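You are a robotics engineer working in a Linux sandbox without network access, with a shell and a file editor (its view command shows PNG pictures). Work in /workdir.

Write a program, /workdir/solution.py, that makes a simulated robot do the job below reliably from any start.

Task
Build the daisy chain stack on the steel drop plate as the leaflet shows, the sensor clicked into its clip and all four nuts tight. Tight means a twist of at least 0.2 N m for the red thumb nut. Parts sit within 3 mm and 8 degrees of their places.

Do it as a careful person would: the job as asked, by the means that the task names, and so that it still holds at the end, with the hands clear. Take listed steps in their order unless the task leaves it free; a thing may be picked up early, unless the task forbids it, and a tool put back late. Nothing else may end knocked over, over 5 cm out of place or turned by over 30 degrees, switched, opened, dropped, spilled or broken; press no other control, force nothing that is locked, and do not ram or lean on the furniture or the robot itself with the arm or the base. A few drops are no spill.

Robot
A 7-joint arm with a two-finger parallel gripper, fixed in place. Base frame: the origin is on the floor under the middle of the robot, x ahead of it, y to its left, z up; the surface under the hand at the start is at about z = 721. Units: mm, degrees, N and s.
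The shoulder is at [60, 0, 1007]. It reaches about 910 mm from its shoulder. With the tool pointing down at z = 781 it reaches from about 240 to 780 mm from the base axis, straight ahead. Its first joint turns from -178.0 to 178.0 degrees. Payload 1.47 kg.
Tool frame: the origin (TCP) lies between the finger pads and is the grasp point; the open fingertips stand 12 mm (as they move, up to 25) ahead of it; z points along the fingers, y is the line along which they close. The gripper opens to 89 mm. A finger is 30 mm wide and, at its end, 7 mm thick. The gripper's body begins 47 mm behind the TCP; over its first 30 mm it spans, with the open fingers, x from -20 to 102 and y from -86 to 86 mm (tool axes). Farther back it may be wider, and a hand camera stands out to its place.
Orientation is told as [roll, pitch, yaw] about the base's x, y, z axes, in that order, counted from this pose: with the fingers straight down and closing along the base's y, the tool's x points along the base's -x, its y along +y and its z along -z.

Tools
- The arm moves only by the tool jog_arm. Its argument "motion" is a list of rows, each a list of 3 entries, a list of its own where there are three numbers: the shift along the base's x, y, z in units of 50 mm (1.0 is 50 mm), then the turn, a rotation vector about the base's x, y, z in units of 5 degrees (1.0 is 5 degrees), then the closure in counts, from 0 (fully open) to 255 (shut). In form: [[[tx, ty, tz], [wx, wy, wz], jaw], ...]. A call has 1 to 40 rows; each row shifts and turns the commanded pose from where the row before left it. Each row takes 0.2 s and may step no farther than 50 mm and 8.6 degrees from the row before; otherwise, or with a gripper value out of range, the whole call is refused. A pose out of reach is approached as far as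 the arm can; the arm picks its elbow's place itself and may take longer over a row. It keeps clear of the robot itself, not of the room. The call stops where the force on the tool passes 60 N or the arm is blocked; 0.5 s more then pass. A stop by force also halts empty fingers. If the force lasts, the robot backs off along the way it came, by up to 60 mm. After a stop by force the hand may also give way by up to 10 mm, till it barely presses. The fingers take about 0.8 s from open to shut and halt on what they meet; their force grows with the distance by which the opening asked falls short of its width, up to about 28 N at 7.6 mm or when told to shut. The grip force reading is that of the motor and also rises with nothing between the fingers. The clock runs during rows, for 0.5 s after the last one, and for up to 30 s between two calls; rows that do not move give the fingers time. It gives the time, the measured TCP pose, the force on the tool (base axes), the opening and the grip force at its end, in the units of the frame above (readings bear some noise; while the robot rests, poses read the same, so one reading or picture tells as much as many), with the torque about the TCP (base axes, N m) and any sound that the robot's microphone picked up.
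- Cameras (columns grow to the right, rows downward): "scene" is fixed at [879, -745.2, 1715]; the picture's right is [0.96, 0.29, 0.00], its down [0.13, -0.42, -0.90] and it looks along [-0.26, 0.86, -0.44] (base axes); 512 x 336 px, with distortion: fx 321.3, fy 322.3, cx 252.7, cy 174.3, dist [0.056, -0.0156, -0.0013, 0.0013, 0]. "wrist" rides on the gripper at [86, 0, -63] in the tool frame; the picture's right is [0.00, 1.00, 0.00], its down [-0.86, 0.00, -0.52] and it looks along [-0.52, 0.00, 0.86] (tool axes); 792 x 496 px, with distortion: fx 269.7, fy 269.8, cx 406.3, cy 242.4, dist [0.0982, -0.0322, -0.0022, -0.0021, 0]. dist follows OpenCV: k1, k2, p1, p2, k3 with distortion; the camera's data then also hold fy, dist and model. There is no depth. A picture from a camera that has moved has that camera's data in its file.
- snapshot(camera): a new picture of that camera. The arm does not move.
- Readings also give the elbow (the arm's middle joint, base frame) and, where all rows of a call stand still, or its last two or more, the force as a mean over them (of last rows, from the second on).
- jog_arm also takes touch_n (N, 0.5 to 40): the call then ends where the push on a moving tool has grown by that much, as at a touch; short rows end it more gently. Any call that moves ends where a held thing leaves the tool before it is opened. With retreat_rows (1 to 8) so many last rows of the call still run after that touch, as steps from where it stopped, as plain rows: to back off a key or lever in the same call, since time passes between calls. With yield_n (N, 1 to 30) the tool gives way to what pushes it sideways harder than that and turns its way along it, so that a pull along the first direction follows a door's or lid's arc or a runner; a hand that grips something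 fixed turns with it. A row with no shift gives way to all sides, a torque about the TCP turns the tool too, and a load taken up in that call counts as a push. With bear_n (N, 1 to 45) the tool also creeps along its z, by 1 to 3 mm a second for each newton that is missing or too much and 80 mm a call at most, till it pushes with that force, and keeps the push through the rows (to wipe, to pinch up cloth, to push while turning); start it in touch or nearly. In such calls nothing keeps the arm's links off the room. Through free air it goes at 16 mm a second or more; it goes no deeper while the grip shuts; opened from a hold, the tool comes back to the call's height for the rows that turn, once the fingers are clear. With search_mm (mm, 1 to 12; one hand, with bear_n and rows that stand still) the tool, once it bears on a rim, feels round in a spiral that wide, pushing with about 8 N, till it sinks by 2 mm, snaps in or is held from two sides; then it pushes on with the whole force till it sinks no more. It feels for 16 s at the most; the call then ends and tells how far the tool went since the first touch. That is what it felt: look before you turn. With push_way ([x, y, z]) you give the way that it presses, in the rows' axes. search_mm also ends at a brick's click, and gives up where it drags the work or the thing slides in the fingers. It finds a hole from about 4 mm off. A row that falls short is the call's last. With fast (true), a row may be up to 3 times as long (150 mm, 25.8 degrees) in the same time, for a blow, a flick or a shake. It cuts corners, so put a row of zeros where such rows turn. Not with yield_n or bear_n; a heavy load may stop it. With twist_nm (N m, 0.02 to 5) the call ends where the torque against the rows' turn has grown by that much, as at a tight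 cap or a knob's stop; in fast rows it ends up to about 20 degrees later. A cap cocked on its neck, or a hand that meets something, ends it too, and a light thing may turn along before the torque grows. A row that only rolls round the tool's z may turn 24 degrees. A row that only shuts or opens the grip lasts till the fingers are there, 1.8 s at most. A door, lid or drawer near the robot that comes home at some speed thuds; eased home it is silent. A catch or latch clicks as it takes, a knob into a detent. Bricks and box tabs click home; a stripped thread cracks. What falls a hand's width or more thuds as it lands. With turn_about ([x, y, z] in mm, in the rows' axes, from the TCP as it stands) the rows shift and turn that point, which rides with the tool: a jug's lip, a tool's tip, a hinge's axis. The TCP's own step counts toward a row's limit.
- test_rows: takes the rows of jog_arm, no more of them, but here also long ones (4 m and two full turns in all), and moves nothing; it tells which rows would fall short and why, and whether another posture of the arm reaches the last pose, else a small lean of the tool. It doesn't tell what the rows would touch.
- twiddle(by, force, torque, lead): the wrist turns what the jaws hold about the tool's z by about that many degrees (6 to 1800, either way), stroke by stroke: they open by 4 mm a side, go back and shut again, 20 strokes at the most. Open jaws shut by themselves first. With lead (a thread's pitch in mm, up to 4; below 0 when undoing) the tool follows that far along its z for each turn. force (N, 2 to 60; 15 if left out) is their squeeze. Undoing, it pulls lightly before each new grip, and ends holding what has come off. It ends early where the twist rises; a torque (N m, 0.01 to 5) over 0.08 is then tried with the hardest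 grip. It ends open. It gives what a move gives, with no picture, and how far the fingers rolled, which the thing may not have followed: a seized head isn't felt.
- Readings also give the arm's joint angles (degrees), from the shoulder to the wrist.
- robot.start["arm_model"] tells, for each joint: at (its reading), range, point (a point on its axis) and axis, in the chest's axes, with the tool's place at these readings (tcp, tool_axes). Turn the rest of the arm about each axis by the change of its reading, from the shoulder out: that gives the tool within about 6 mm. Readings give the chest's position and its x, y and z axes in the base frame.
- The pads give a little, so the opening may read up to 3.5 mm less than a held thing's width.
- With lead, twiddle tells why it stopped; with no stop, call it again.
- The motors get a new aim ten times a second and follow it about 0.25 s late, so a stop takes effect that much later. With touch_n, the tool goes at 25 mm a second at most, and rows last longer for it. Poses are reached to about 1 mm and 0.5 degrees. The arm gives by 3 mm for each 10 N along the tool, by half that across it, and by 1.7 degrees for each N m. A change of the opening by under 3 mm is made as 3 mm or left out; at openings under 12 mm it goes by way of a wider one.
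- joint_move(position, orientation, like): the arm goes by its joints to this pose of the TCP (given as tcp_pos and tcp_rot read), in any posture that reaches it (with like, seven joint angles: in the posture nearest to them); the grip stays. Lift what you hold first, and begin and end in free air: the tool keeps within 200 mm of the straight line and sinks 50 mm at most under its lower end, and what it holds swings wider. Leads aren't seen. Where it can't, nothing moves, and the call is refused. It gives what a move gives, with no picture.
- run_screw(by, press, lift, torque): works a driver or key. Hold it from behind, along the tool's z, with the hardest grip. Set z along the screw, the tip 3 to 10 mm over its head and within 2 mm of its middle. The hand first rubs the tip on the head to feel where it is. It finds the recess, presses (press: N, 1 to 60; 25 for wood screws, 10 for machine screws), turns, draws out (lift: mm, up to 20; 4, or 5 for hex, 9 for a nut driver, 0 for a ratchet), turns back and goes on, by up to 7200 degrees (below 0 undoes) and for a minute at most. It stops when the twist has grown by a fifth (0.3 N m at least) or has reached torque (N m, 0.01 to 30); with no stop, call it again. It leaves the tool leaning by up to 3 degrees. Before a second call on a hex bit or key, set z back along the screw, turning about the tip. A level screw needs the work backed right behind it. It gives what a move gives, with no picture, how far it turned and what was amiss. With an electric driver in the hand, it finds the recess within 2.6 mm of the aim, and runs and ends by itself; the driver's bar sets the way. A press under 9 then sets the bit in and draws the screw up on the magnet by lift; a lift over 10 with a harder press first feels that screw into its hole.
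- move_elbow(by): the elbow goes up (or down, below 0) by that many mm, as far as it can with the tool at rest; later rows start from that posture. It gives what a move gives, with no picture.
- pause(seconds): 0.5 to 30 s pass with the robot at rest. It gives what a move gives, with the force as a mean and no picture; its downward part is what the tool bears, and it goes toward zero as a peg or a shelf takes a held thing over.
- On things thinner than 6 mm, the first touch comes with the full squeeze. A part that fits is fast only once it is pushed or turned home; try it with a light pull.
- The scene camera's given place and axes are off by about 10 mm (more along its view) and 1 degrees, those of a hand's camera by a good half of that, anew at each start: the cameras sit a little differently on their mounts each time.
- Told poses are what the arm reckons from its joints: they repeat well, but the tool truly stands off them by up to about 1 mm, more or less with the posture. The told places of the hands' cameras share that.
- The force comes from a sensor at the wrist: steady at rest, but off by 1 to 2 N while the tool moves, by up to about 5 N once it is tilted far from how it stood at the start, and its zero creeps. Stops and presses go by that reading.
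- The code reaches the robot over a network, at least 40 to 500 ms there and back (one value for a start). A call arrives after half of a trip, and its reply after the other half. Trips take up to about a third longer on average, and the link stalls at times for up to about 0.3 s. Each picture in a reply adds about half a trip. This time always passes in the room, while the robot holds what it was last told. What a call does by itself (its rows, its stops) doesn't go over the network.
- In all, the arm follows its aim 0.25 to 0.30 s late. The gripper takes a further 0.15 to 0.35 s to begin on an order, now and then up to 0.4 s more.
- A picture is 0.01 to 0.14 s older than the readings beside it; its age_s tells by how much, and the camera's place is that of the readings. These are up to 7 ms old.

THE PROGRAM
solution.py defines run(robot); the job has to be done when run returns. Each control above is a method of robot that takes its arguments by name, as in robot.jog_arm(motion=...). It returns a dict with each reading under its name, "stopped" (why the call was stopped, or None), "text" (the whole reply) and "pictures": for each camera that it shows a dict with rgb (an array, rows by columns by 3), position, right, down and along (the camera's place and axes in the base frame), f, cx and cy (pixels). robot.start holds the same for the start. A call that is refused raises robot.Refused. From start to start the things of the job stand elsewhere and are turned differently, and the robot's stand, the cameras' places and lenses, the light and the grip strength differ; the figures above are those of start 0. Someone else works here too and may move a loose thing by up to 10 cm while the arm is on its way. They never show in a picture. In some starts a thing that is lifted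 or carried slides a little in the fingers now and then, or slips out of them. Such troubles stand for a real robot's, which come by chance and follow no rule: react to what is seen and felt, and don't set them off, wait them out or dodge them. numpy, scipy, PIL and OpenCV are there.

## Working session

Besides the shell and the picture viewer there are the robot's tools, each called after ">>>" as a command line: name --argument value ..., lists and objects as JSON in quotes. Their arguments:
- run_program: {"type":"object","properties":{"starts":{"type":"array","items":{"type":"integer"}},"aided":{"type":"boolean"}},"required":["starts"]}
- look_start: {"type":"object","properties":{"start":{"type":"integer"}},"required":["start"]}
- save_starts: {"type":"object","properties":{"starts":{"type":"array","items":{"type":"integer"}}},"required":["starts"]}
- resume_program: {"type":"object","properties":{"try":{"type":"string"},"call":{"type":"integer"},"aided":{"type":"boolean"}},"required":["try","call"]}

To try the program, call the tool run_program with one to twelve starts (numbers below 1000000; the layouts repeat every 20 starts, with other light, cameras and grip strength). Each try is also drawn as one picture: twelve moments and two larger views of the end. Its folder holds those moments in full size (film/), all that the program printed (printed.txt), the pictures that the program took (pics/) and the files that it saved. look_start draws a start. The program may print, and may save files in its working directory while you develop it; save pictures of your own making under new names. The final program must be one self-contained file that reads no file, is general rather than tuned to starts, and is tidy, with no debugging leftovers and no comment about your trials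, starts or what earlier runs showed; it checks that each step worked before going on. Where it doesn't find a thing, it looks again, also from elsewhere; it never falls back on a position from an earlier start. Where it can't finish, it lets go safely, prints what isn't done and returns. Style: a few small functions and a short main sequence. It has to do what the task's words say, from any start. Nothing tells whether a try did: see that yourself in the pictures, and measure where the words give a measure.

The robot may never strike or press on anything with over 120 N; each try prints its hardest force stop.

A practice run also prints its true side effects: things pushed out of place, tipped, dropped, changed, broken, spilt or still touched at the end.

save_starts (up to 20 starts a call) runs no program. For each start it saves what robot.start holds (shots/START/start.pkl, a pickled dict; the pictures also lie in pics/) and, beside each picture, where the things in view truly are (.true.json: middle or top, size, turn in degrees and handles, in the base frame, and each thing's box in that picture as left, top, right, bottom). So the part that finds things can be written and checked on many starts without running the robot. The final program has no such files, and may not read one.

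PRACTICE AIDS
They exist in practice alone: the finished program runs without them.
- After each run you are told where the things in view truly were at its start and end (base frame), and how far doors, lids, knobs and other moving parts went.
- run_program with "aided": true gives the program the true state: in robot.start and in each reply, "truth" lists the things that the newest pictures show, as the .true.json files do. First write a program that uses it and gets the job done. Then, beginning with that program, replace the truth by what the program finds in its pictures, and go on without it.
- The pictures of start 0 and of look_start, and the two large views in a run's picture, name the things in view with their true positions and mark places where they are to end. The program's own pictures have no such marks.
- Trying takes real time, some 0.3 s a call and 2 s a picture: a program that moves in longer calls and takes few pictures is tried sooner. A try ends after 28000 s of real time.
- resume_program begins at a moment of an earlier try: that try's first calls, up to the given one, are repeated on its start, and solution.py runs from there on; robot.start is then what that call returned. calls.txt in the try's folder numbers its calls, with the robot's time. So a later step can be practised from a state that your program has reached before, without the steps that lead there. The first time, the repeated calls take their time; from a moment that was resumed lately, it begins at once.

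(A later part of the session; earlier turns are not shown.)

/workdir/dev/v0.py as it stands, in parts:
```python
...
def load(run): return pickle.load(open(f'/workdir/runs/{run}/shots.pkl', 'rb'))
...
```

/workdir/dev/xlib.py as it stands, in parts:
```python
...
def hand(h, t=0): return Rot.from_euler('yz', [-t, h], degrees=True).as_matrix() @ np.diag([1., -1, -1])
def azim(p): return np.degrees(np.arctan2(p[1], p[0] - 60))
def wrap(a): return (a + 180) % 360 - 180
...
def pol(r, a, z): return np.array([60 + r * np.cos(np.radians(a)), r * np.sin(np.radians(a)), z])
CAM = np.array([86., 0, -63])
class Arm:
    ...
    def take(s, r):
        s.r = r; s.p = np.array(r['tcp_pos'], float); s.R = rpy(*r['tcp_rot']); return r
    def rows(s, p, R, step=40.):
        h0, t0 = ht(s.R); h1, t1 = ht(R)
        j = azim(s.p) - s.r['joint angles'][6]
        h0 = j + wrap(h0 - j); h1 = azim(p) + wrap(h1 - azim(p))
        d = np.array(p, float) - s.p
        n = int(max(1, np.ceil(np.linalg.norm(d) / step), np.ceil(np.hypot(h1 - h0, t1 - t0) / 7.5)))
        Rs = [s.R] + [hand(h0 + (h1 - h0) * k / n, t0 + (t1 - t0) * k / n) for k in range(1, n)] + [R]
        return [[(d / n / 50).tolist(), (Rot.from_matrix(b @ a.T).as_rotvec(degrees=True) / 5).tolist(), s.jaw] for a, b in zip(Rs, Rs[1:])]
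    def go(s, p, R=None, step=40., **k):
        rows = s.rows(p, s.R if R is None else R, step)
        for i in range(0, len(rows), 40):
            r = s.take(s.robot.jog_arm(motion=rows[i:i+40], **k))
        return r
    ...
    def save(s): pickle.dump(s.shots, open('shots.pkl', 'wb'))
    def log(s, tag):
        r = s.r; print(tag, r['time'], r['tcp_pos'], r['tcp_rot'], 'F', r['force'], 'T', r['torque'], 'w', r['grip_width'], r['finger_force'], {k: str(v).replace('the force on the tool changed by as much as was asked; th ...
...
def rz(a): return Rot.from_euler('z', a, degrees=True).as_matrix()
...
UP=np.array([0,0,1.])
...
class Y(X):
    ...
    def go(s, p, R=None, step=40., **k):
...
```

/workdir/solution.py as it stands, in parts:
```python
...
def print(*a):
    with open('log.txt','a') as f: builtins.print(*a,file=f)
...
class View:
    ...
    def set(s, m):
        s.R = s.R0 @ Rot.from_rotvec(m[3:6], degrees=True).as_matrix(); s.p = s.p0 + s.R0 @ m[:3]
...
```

View /tmp/a.png

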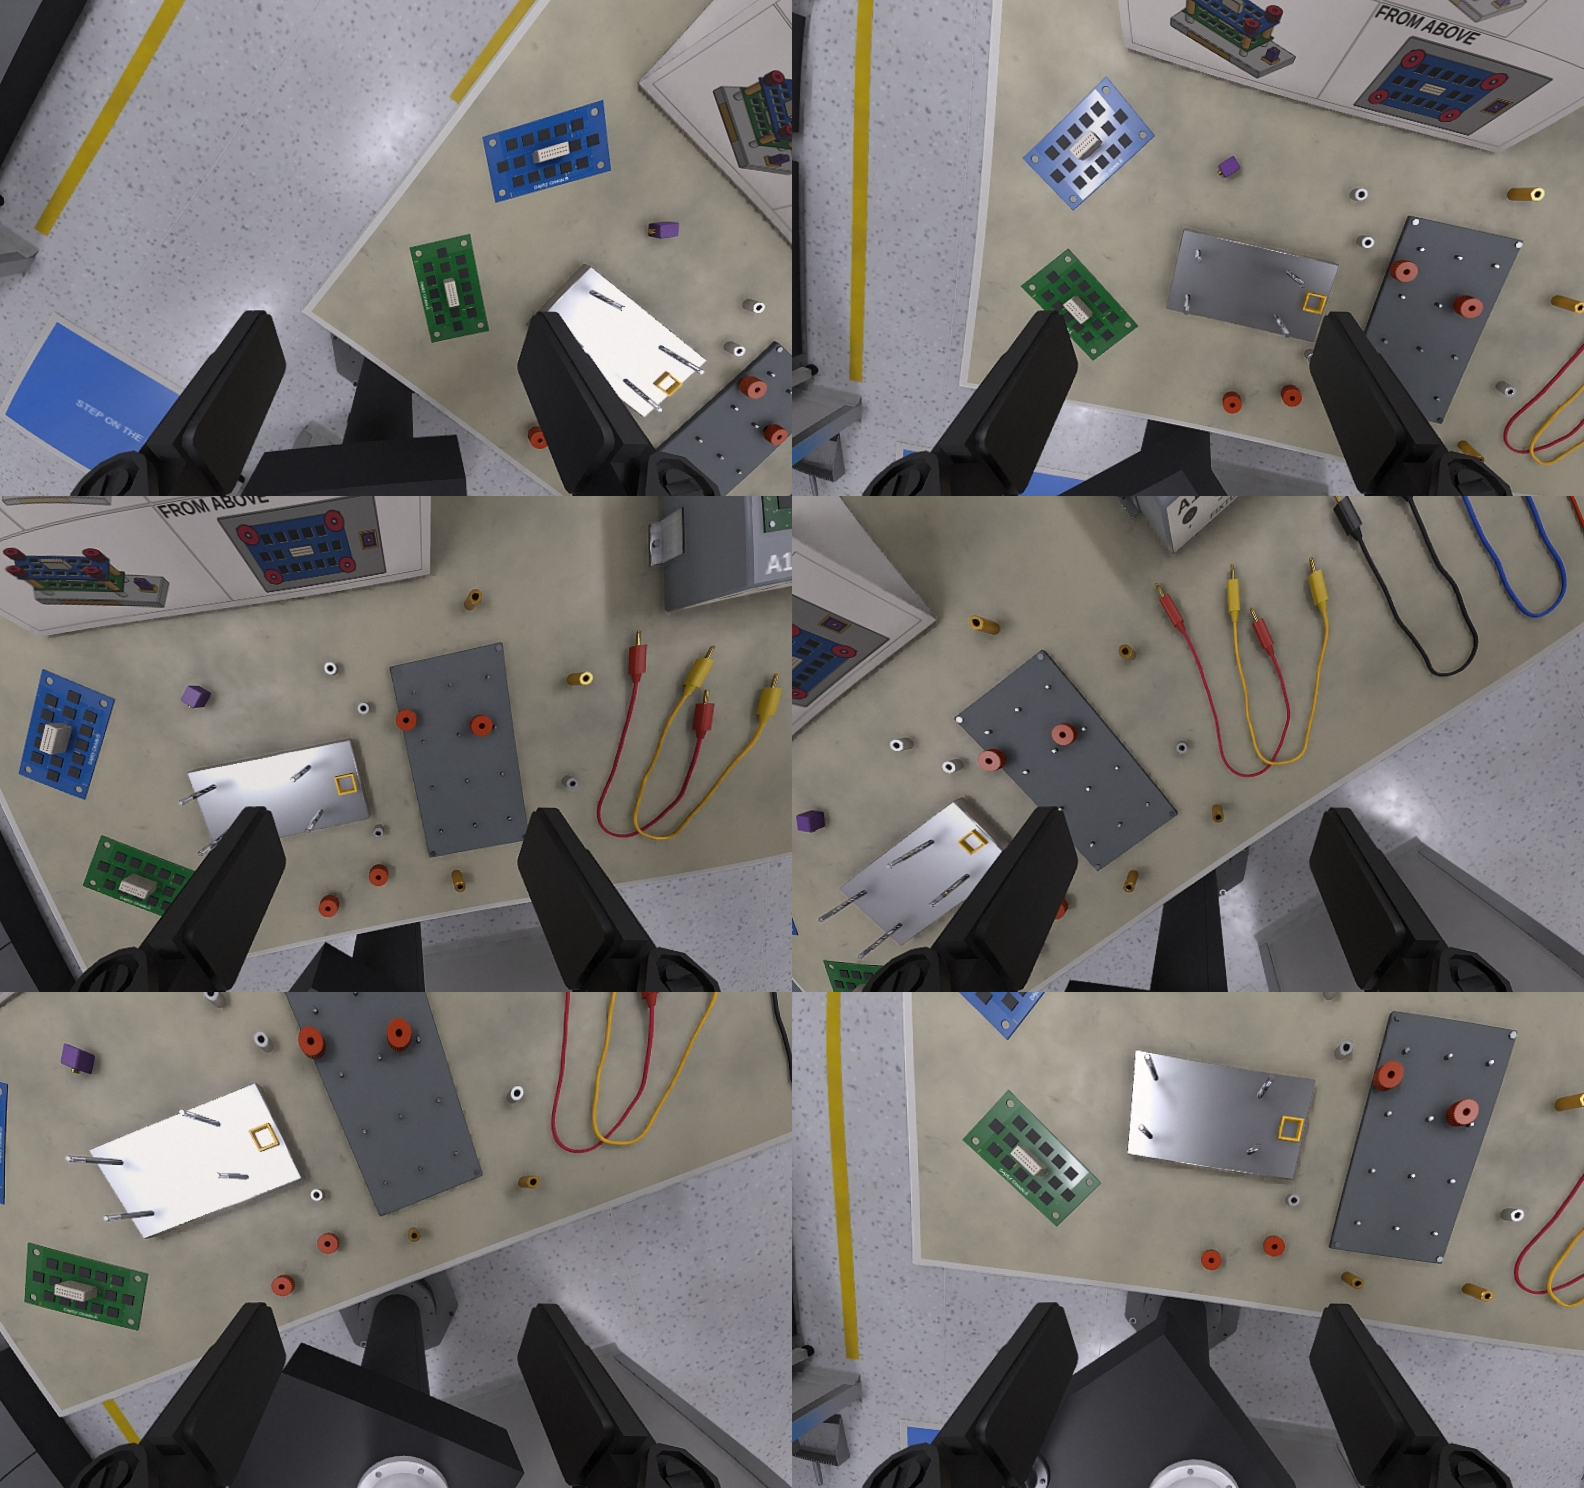

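View /workdir/start0/pics/000_scene.png

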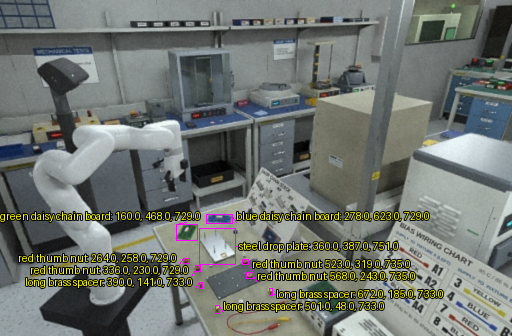

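```bash
cd /workdir && ls shots/0 shots/0/* | head -20; cat > /tmp/s2.py <<'E'
import json,glob,numpy as np,cv2,pickle
im=np.full((4*300,5*300,3),255,np.uint8)
names=set()
for s in range(20):
    T={}
    for f in glob.glob(f'shots/{s}/**/*.true.json',recursive=True):
        d=json.load(open(f)); d=d if isinstance(d,list) else d.get('things',d)
        for t in d: T[t['name'],tuple(t.get('centre',t.get('top',[0,0,0])))]=t
    o=np.array([(s%5)*300+60,(s//5)*300+230]); P=lambda p:tuple((o+np.array([p[0],-p[1]])/4.2).astype(int).tolist())
    cv2.circle(im,P((60,0)),int(720/4.2),(200,200,200)); cv2.circle(im,P((60,0)),3,(0,0,0)); cv2.putText(im,str(s),P((-200,800)),0,.6,(0,0,0))
    st=pickle.load(open(f'shots/{s}/start.pkl','rb')); cv2.drawMarker(im,P(st['tcp_pos']),(0,0,0),0,8)
    print(s,st['tcp_pos'],st['tcp_rot'],st['joint angles'])
    for (n,c),t in T.items():
        names.add(n)
        col={'silver':(150,150,150),'brass':(0,170,220),'nut':(0,0,255),'sensor':(200,0,150),'green':(0,150,0),'blue':(255,0,0)}
        k=[v for a,v in col.items() if a in n]
        b=cv2.boxPoints(((c[0],c[1]),tuple(t['size'][:2]),t.get('yaw',0)))
        cv2.polylines(im,[np.array([P(q) for q in b])],True,k[0] if k else (0,0,0),2 if k else 1)
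print(names)
cv2.imwrite('/tmp/a.png',im)
E
python /tmp/s2.py; sed -n '/^def run/,$p' runs/003_start0/solution.py
```

```text
shots/0/start.pkl

shots/0:
pics
start.pkl

shots/0/pics:
000_scene.json
000_scene.png
000_scene.true.json
000_wrist.json
000_wrist.png
000_wrist.true.json
0 [199.2, 370.4, 1056.3] [0.0, 0.0, 0.1] [65.7, -16.3, 3.2, 119.0, 1.0, 77.3, -111.5]
1 [213.0, 418.0, 992.3] [0.0, -0.1, 0.0] [69.8, -5.6, 0.2, 119.0, 0.0, 66.6, -110.1]
2 [188.1, 383.5, 1020.4] [0.1, 0.0, 0.0] [72.3, -14.2, -0.7, 123.0, -0.2, 71.1, -108.3]
3 [109.3, 497.9, 971.6] [0.0, 0.0, 0.0] [83.7, 5.6, 0.7, 109.4, -0.1, 64.9, -95.6]
4 [89.1, 390.3, 1024.9] [-0.1, 0.0, 0.0] [84.8, -16.7, 0.9, 124.5, 0.2, 72.2, -94.5]
5 [277.5, 344.8, 968.4] [-0.1, 0.1, 0.0] [55.1, -11.6, 2.5, 129.0, 0.6, 62.7, -122.7]
6 [506.5, -168.5, 970.3] [0.0, 0.0, 0.0] [-2.9, 1.5, -17.9, 114.8, 0.6, 63.8, 158.9]
7 [126.4, 349.1, 978.6] [0.0, -0.1, 0.1] [79.3, -22.7, 0.0, 137.4, -0.1, 65.3, -100.8]
8 [480.7, 231.9, 967.7] [0.0, 0.0, 0.0] [19.7, 2.2, 9.4, 114.3, -0.4, 63.5, -150.8]
def run(robot):
    a = Arm(robot)
    az = azim(a.p)
    a.take(robot.joint_move(position=pol(450, az, 1020).tolist(), orientation=[0, 0, wrap(az - 180)], like=[az, -5, 0, 115, 0, 70, 0])); a.log('jm')
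    T = {}
    def snap(n):
        for t in a.snap(n)['truth']: T[t['name'], tuple(t['centre'])] = t
    for r, azs in ((600, (85, 60, 35, 10)), (420, (-5, 25, 55, 85))):
        for z in azs:
            R = hand(z, 20)
            a.go(pol(r, z, 1060) - R @ CAM, R); a.log('s'); snap('survey')
    pl = [t for t in T.values() if 'drop plate' in t['name']][0]
    c = np.array(pl['centre']); z0 = pl['foot_top_z'][0]; y = pl['yaw']; c[2] = z0
    for h, t in ((-135, 0), (-90, 30), (-45, -10), (0, 15), (45, -10), (90, 30), (135, 0)):
        R = hand(y + 90 + h, t)
        d = R @ np.array([-np.sin(.35), 0, np.cos(.35)])
        a.go(c - 250 * d - R @ CAM, R); a.log('c'); snap('orbit')
    for t in sorted(T.values(), key=lambda t: azim(t['centre'])):
        if any(k in t['name'] for k in ('spacer', 'nut', 'board', 'sensor')):
            p = np.array(t['centre']); rr = np.hypot(p[0] - 60, p[1])
            if rr > 760: continue
            R = hand(azim(p) - (160 if rr > 500 else 70), 0)
            p[2] = z0 + 175
            a.go(p - R @ (CAM * [.85, 1, 1]), R); a.log('p'); snap(t['name'])
    R = hand(y, 0)
    p = c + [0, 0, 110]
    for k in range(4):
        a.go(p, R); print('err', a.p - p, Rot.from_matrix(a.R @ R.T).as_rotvec(degrees=True))
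    for d in (0.2, 0.2, 0.2, -0.5, 0, 0, 1, 0):
        a.take(robot.jog_arm(motion=[[[d / 50, 0, 0], [0, 0, 0], 0]])); a.log('d%g' % d)
    for j in (0, 60, 120, 150, 180, 210, 255):
        a.grip(j); a.log('jaw%d' % j); snap('jaw%d' % j)
    p = c + R[:, 0] * -18
    for j in (255, 210, 180, 150, 120):
        a.grip(j)
        a.go(p + [0, 0, 45], R); a.log('above')
        a.go(p + [0, 0, 25], R, step=1, touch_n=3); a.log('touch%d' % j); print(a.r['text'])
        a.go(p + [0, 0, 45], R)
    a.go(p + [0, 0, 120], R)
    a.save()Traceback (most recent call last):
  File "/tmp/s2.py", line 17, in <module>
    b=cv2.boxPoints(((c[0],c[1]),tuple(t['size'][:2]),t.get('yaw',0)))
                                       ~^^^^^^^^
KeyError: 'size'
```

View /tmp/a.png

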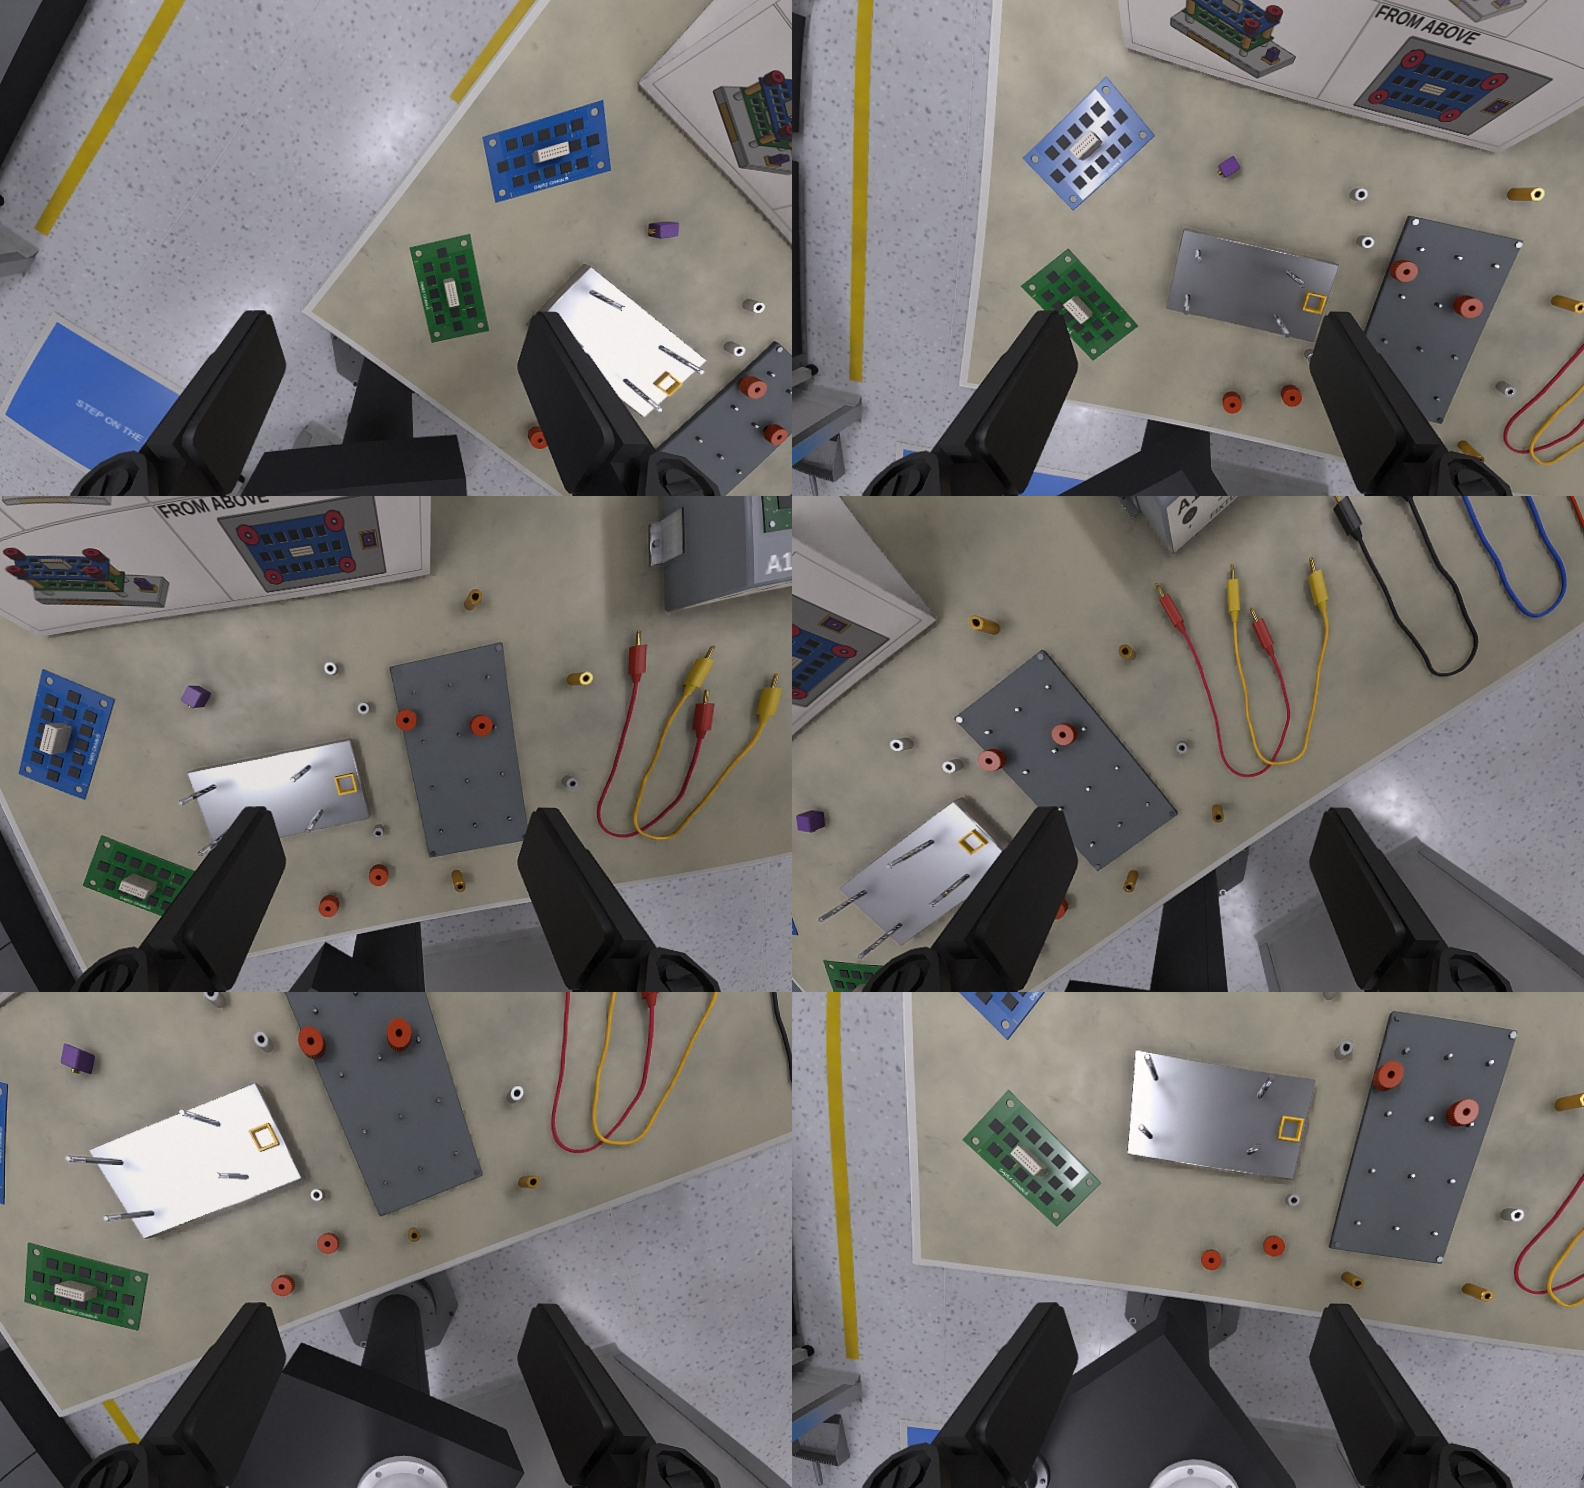

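```bash
cd /workdir && sed -i "s/        names.add(n)/        names.add(n)\n        if 'size' not in t: continue/; /print(s,st/d" /tmp/s2.py && python /tmp/s2.py
```

```text
{'red test lead', 'long brass spacer', 'red thumb nut', 'steel drop plate', 'yellow test lead', 'daisy chain stack leaflet', 'blue daisy chain board', 'red banana plug', 'purple shock sensor', 'green daisy chain board', 'short silver spacer'}
```

View /tmp/a.png

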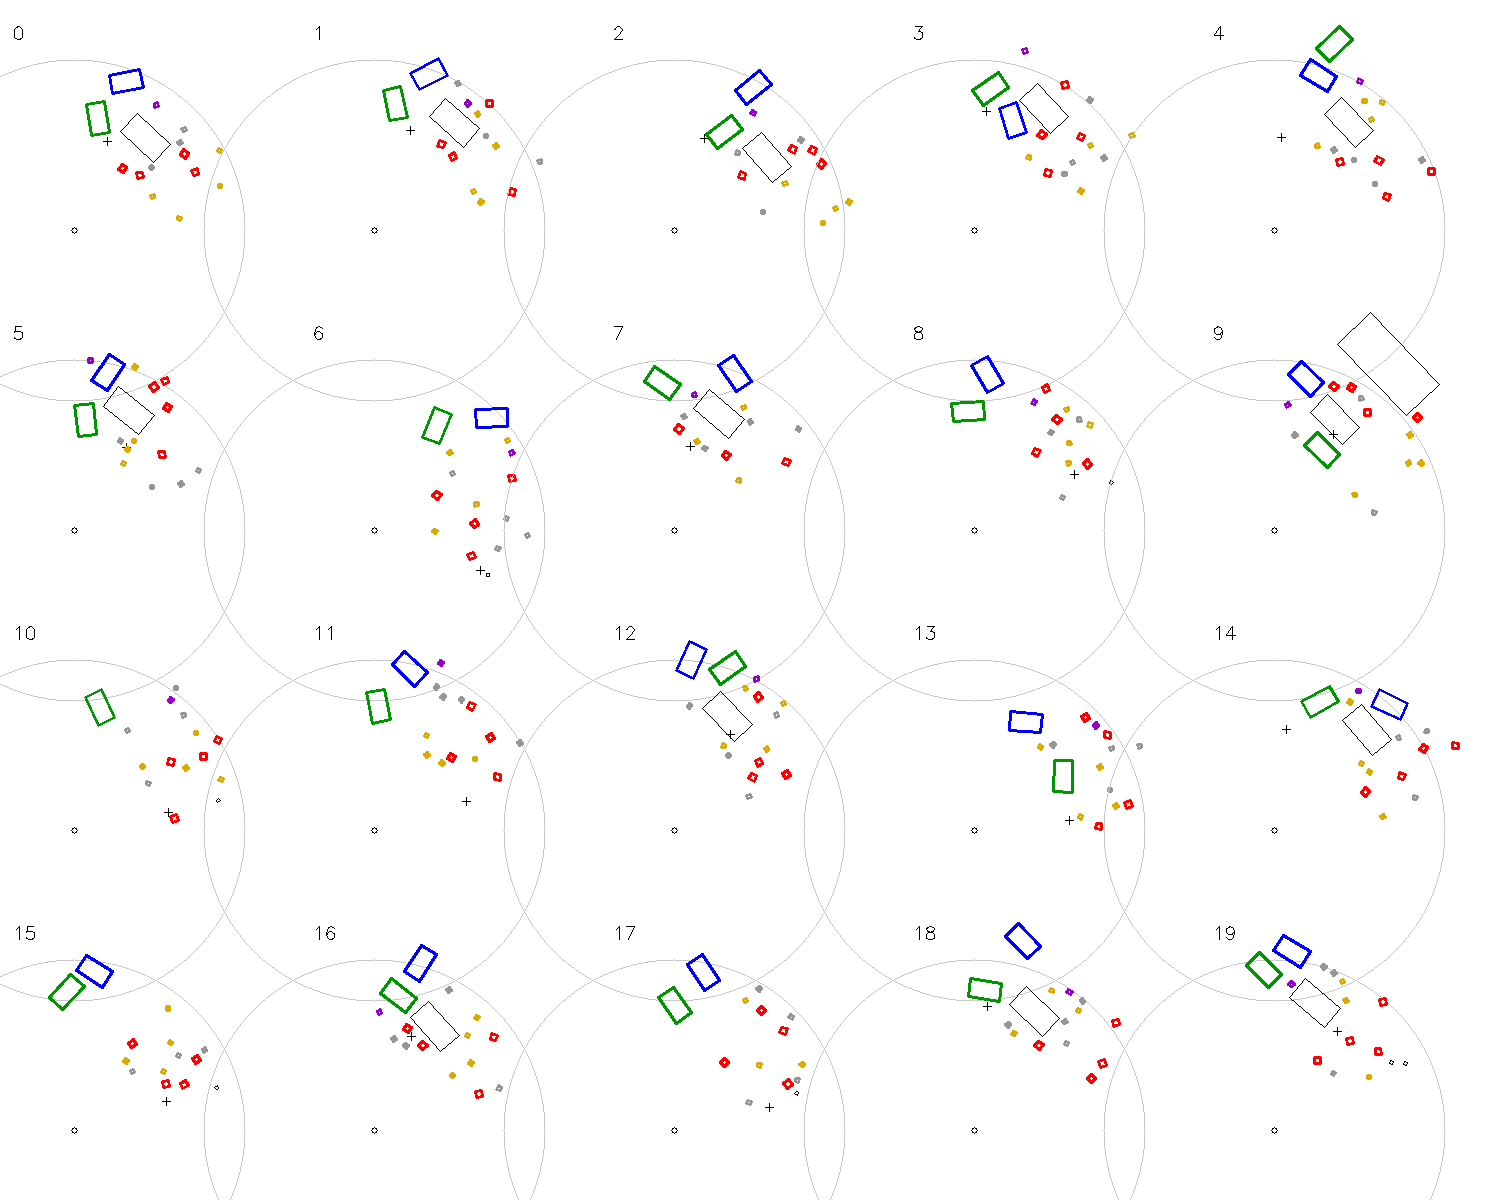

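```bash
cd /workdir && head -c 900 runs/007_start0/calls.txt; cat runs/007_start0/pics/*_wrist.json | head -c 600; cat dev/xlib.py > solution.py; cat >> solution.py <<'E'
def run(robot):
    a = Arm(robot); print('t0',time.time())
    az = azim(a.p)
    a.take(robot.joint_move(position=pol(450, az, 1020).tolist(), orientation=[0, 0, wrap(az - 180)], like=[az, -5, 0, 115, 0, 70, 0])); a.log('jm')
    T = {}
    def snap(n):
        for t in a.snap(n)['truth']:
            if 'centre' in t: T[t['name'], tuple(t['centre'])] = t
    for r, t, zc, azs in ((400, 15, 1030, (90, 65, 40, 15, -10)), (640, 30, 1060, (0, 22, 44, 66, 88))):
        for z in azs:
            R = hand(z, t)
            a.go(pol(r, z, zc) - R @ CAM, R); a.log('s'); snap('survey')
    pl = [t for t in T.values() if 'drop plate' in t['name']][0]
    c = np.array(pl['centre']); z0 = pl['foot_top_z'][0]; y = pl['yaw']; c[2] = z0
    for h, t in ((135, 0), (70, 30), (0, -10), (-70, 30), (-135, 0)):
        R = hand(azim(c) + h, t)
        d = R @ np.array([-np.sin(.35), 0, np.cos(.35)])
        a.go(c - 250 * d - R @ CAM, R); a.log('c'); snap('orbit')
    for p,R in ((pol(600,40,800),hand(40)),(pol(800,40,800),hand(40)),(pol(200,40,800),hand(40,40))):
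        try: print(robot.test_rows(motion=a.rows(p,R)))
        except Exception as e: print(e)
    for k in ('silver', 'brass', 'nut', 'sensor'):
        t=[t for t in T.values() if k in t['name']]
        if not t: continue
        p = np.array(t[0]['centre']); p[2]=z0
        R = hand(azim(p), 20)
        for side in (-50,50):
            a.go(p + UP*170 + R[:,1]*side - rz(azim(p))[:,0]*30 - R @ CAM, R); a.log('p'); snap(t[0]['name'])
    print(robot.start['arm_model'])
    a.save(); print('t1',time.time())
E
```

```text
1 4.2 s jog_arm
2 4.3 s snapshot
3 5.6 s jog_arm
4 5.7 s snapshot
5 6.8 s jog_arm
6 6.9 s snapshot
7 11.5 s jog_arm
8 11.6 s snapshot
9 12.9 s jog_arm
10 13.0 s snapshot
11 14.1 s jog_arm
12 14.2 s snapshot
13 16.3 s jog_arm
14 17.3 s jog_arm
15 19.2 s jog_arm
16 20.6 s jog_arm
17 22.8 s jog_arm
18 22.9 s snapshot
19 30.7 s jog_arm
20 33.1 s jog_arm
21 33.2 s snapshot
22 34.5 s jog_arm
23 36.7 s jog_arm
24 38.0 s jog_arm
25 39.2 s jog_arm
26 39.3 s snapshot
27 43.0 s jog_arm
28 43.1 s snapshot
29 44.4 s jog_arm
30 44.5 s snapshot
31 45.7 s jog_arm
32 45.8 s snapshot
33 46.9 s jog_arm
34 48.8 s jog_arm
35 50.2 s jog_arm
36 51.5 s jog_arm
37 51.5 s snapshot
38 53.2 s jog_arm
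39 54.3 s jog_arm
40 55.1 s jog_arm
41 55.9 s jog_arm
42 56.8 s jog_arm
43 59.0 s jog_arm
44 59.1 s snapshot
45 76.6 s jog_arm
46 76.7 s snapshot
47 78.4 s jog_arm
48 80.0 s jog_arm
49 80.9 s jog_arm
50 83.1 s jog_arm
{"position": [113.8, 370.4, 1118.3], "right": [-0.0014, 1.0, 0.0007], "down": [0.8561, 0.0009, 0.5167], "along": [0.5167, 0.0013, -0.8561], "f": 269.7, "cx": 406.3, "cy": 242.4, "fy": 269.8, "dist": [0.0982, -0.0322, -0.0022, -0.0021, 0], "model": "radial", "age_s": 0.044}{"position": [438.3, 396.7, 920.0], "right": [0.7304, -0.683, 0.0009], "down": [-0.5838, -0.6237, 0.5197], "along": [-0.3544, -0.3801, -0.8544], "f": 269.7, "cx": 406.3, "cy": 242.4, "fy": 269.8, "dist": [0.0982, -0.0322, -0.0022, -0.0021, 0], "model": "radial", "age_s": 0.038}{"position": [363.5, 464.9, 919.9], "right": [0.7
```

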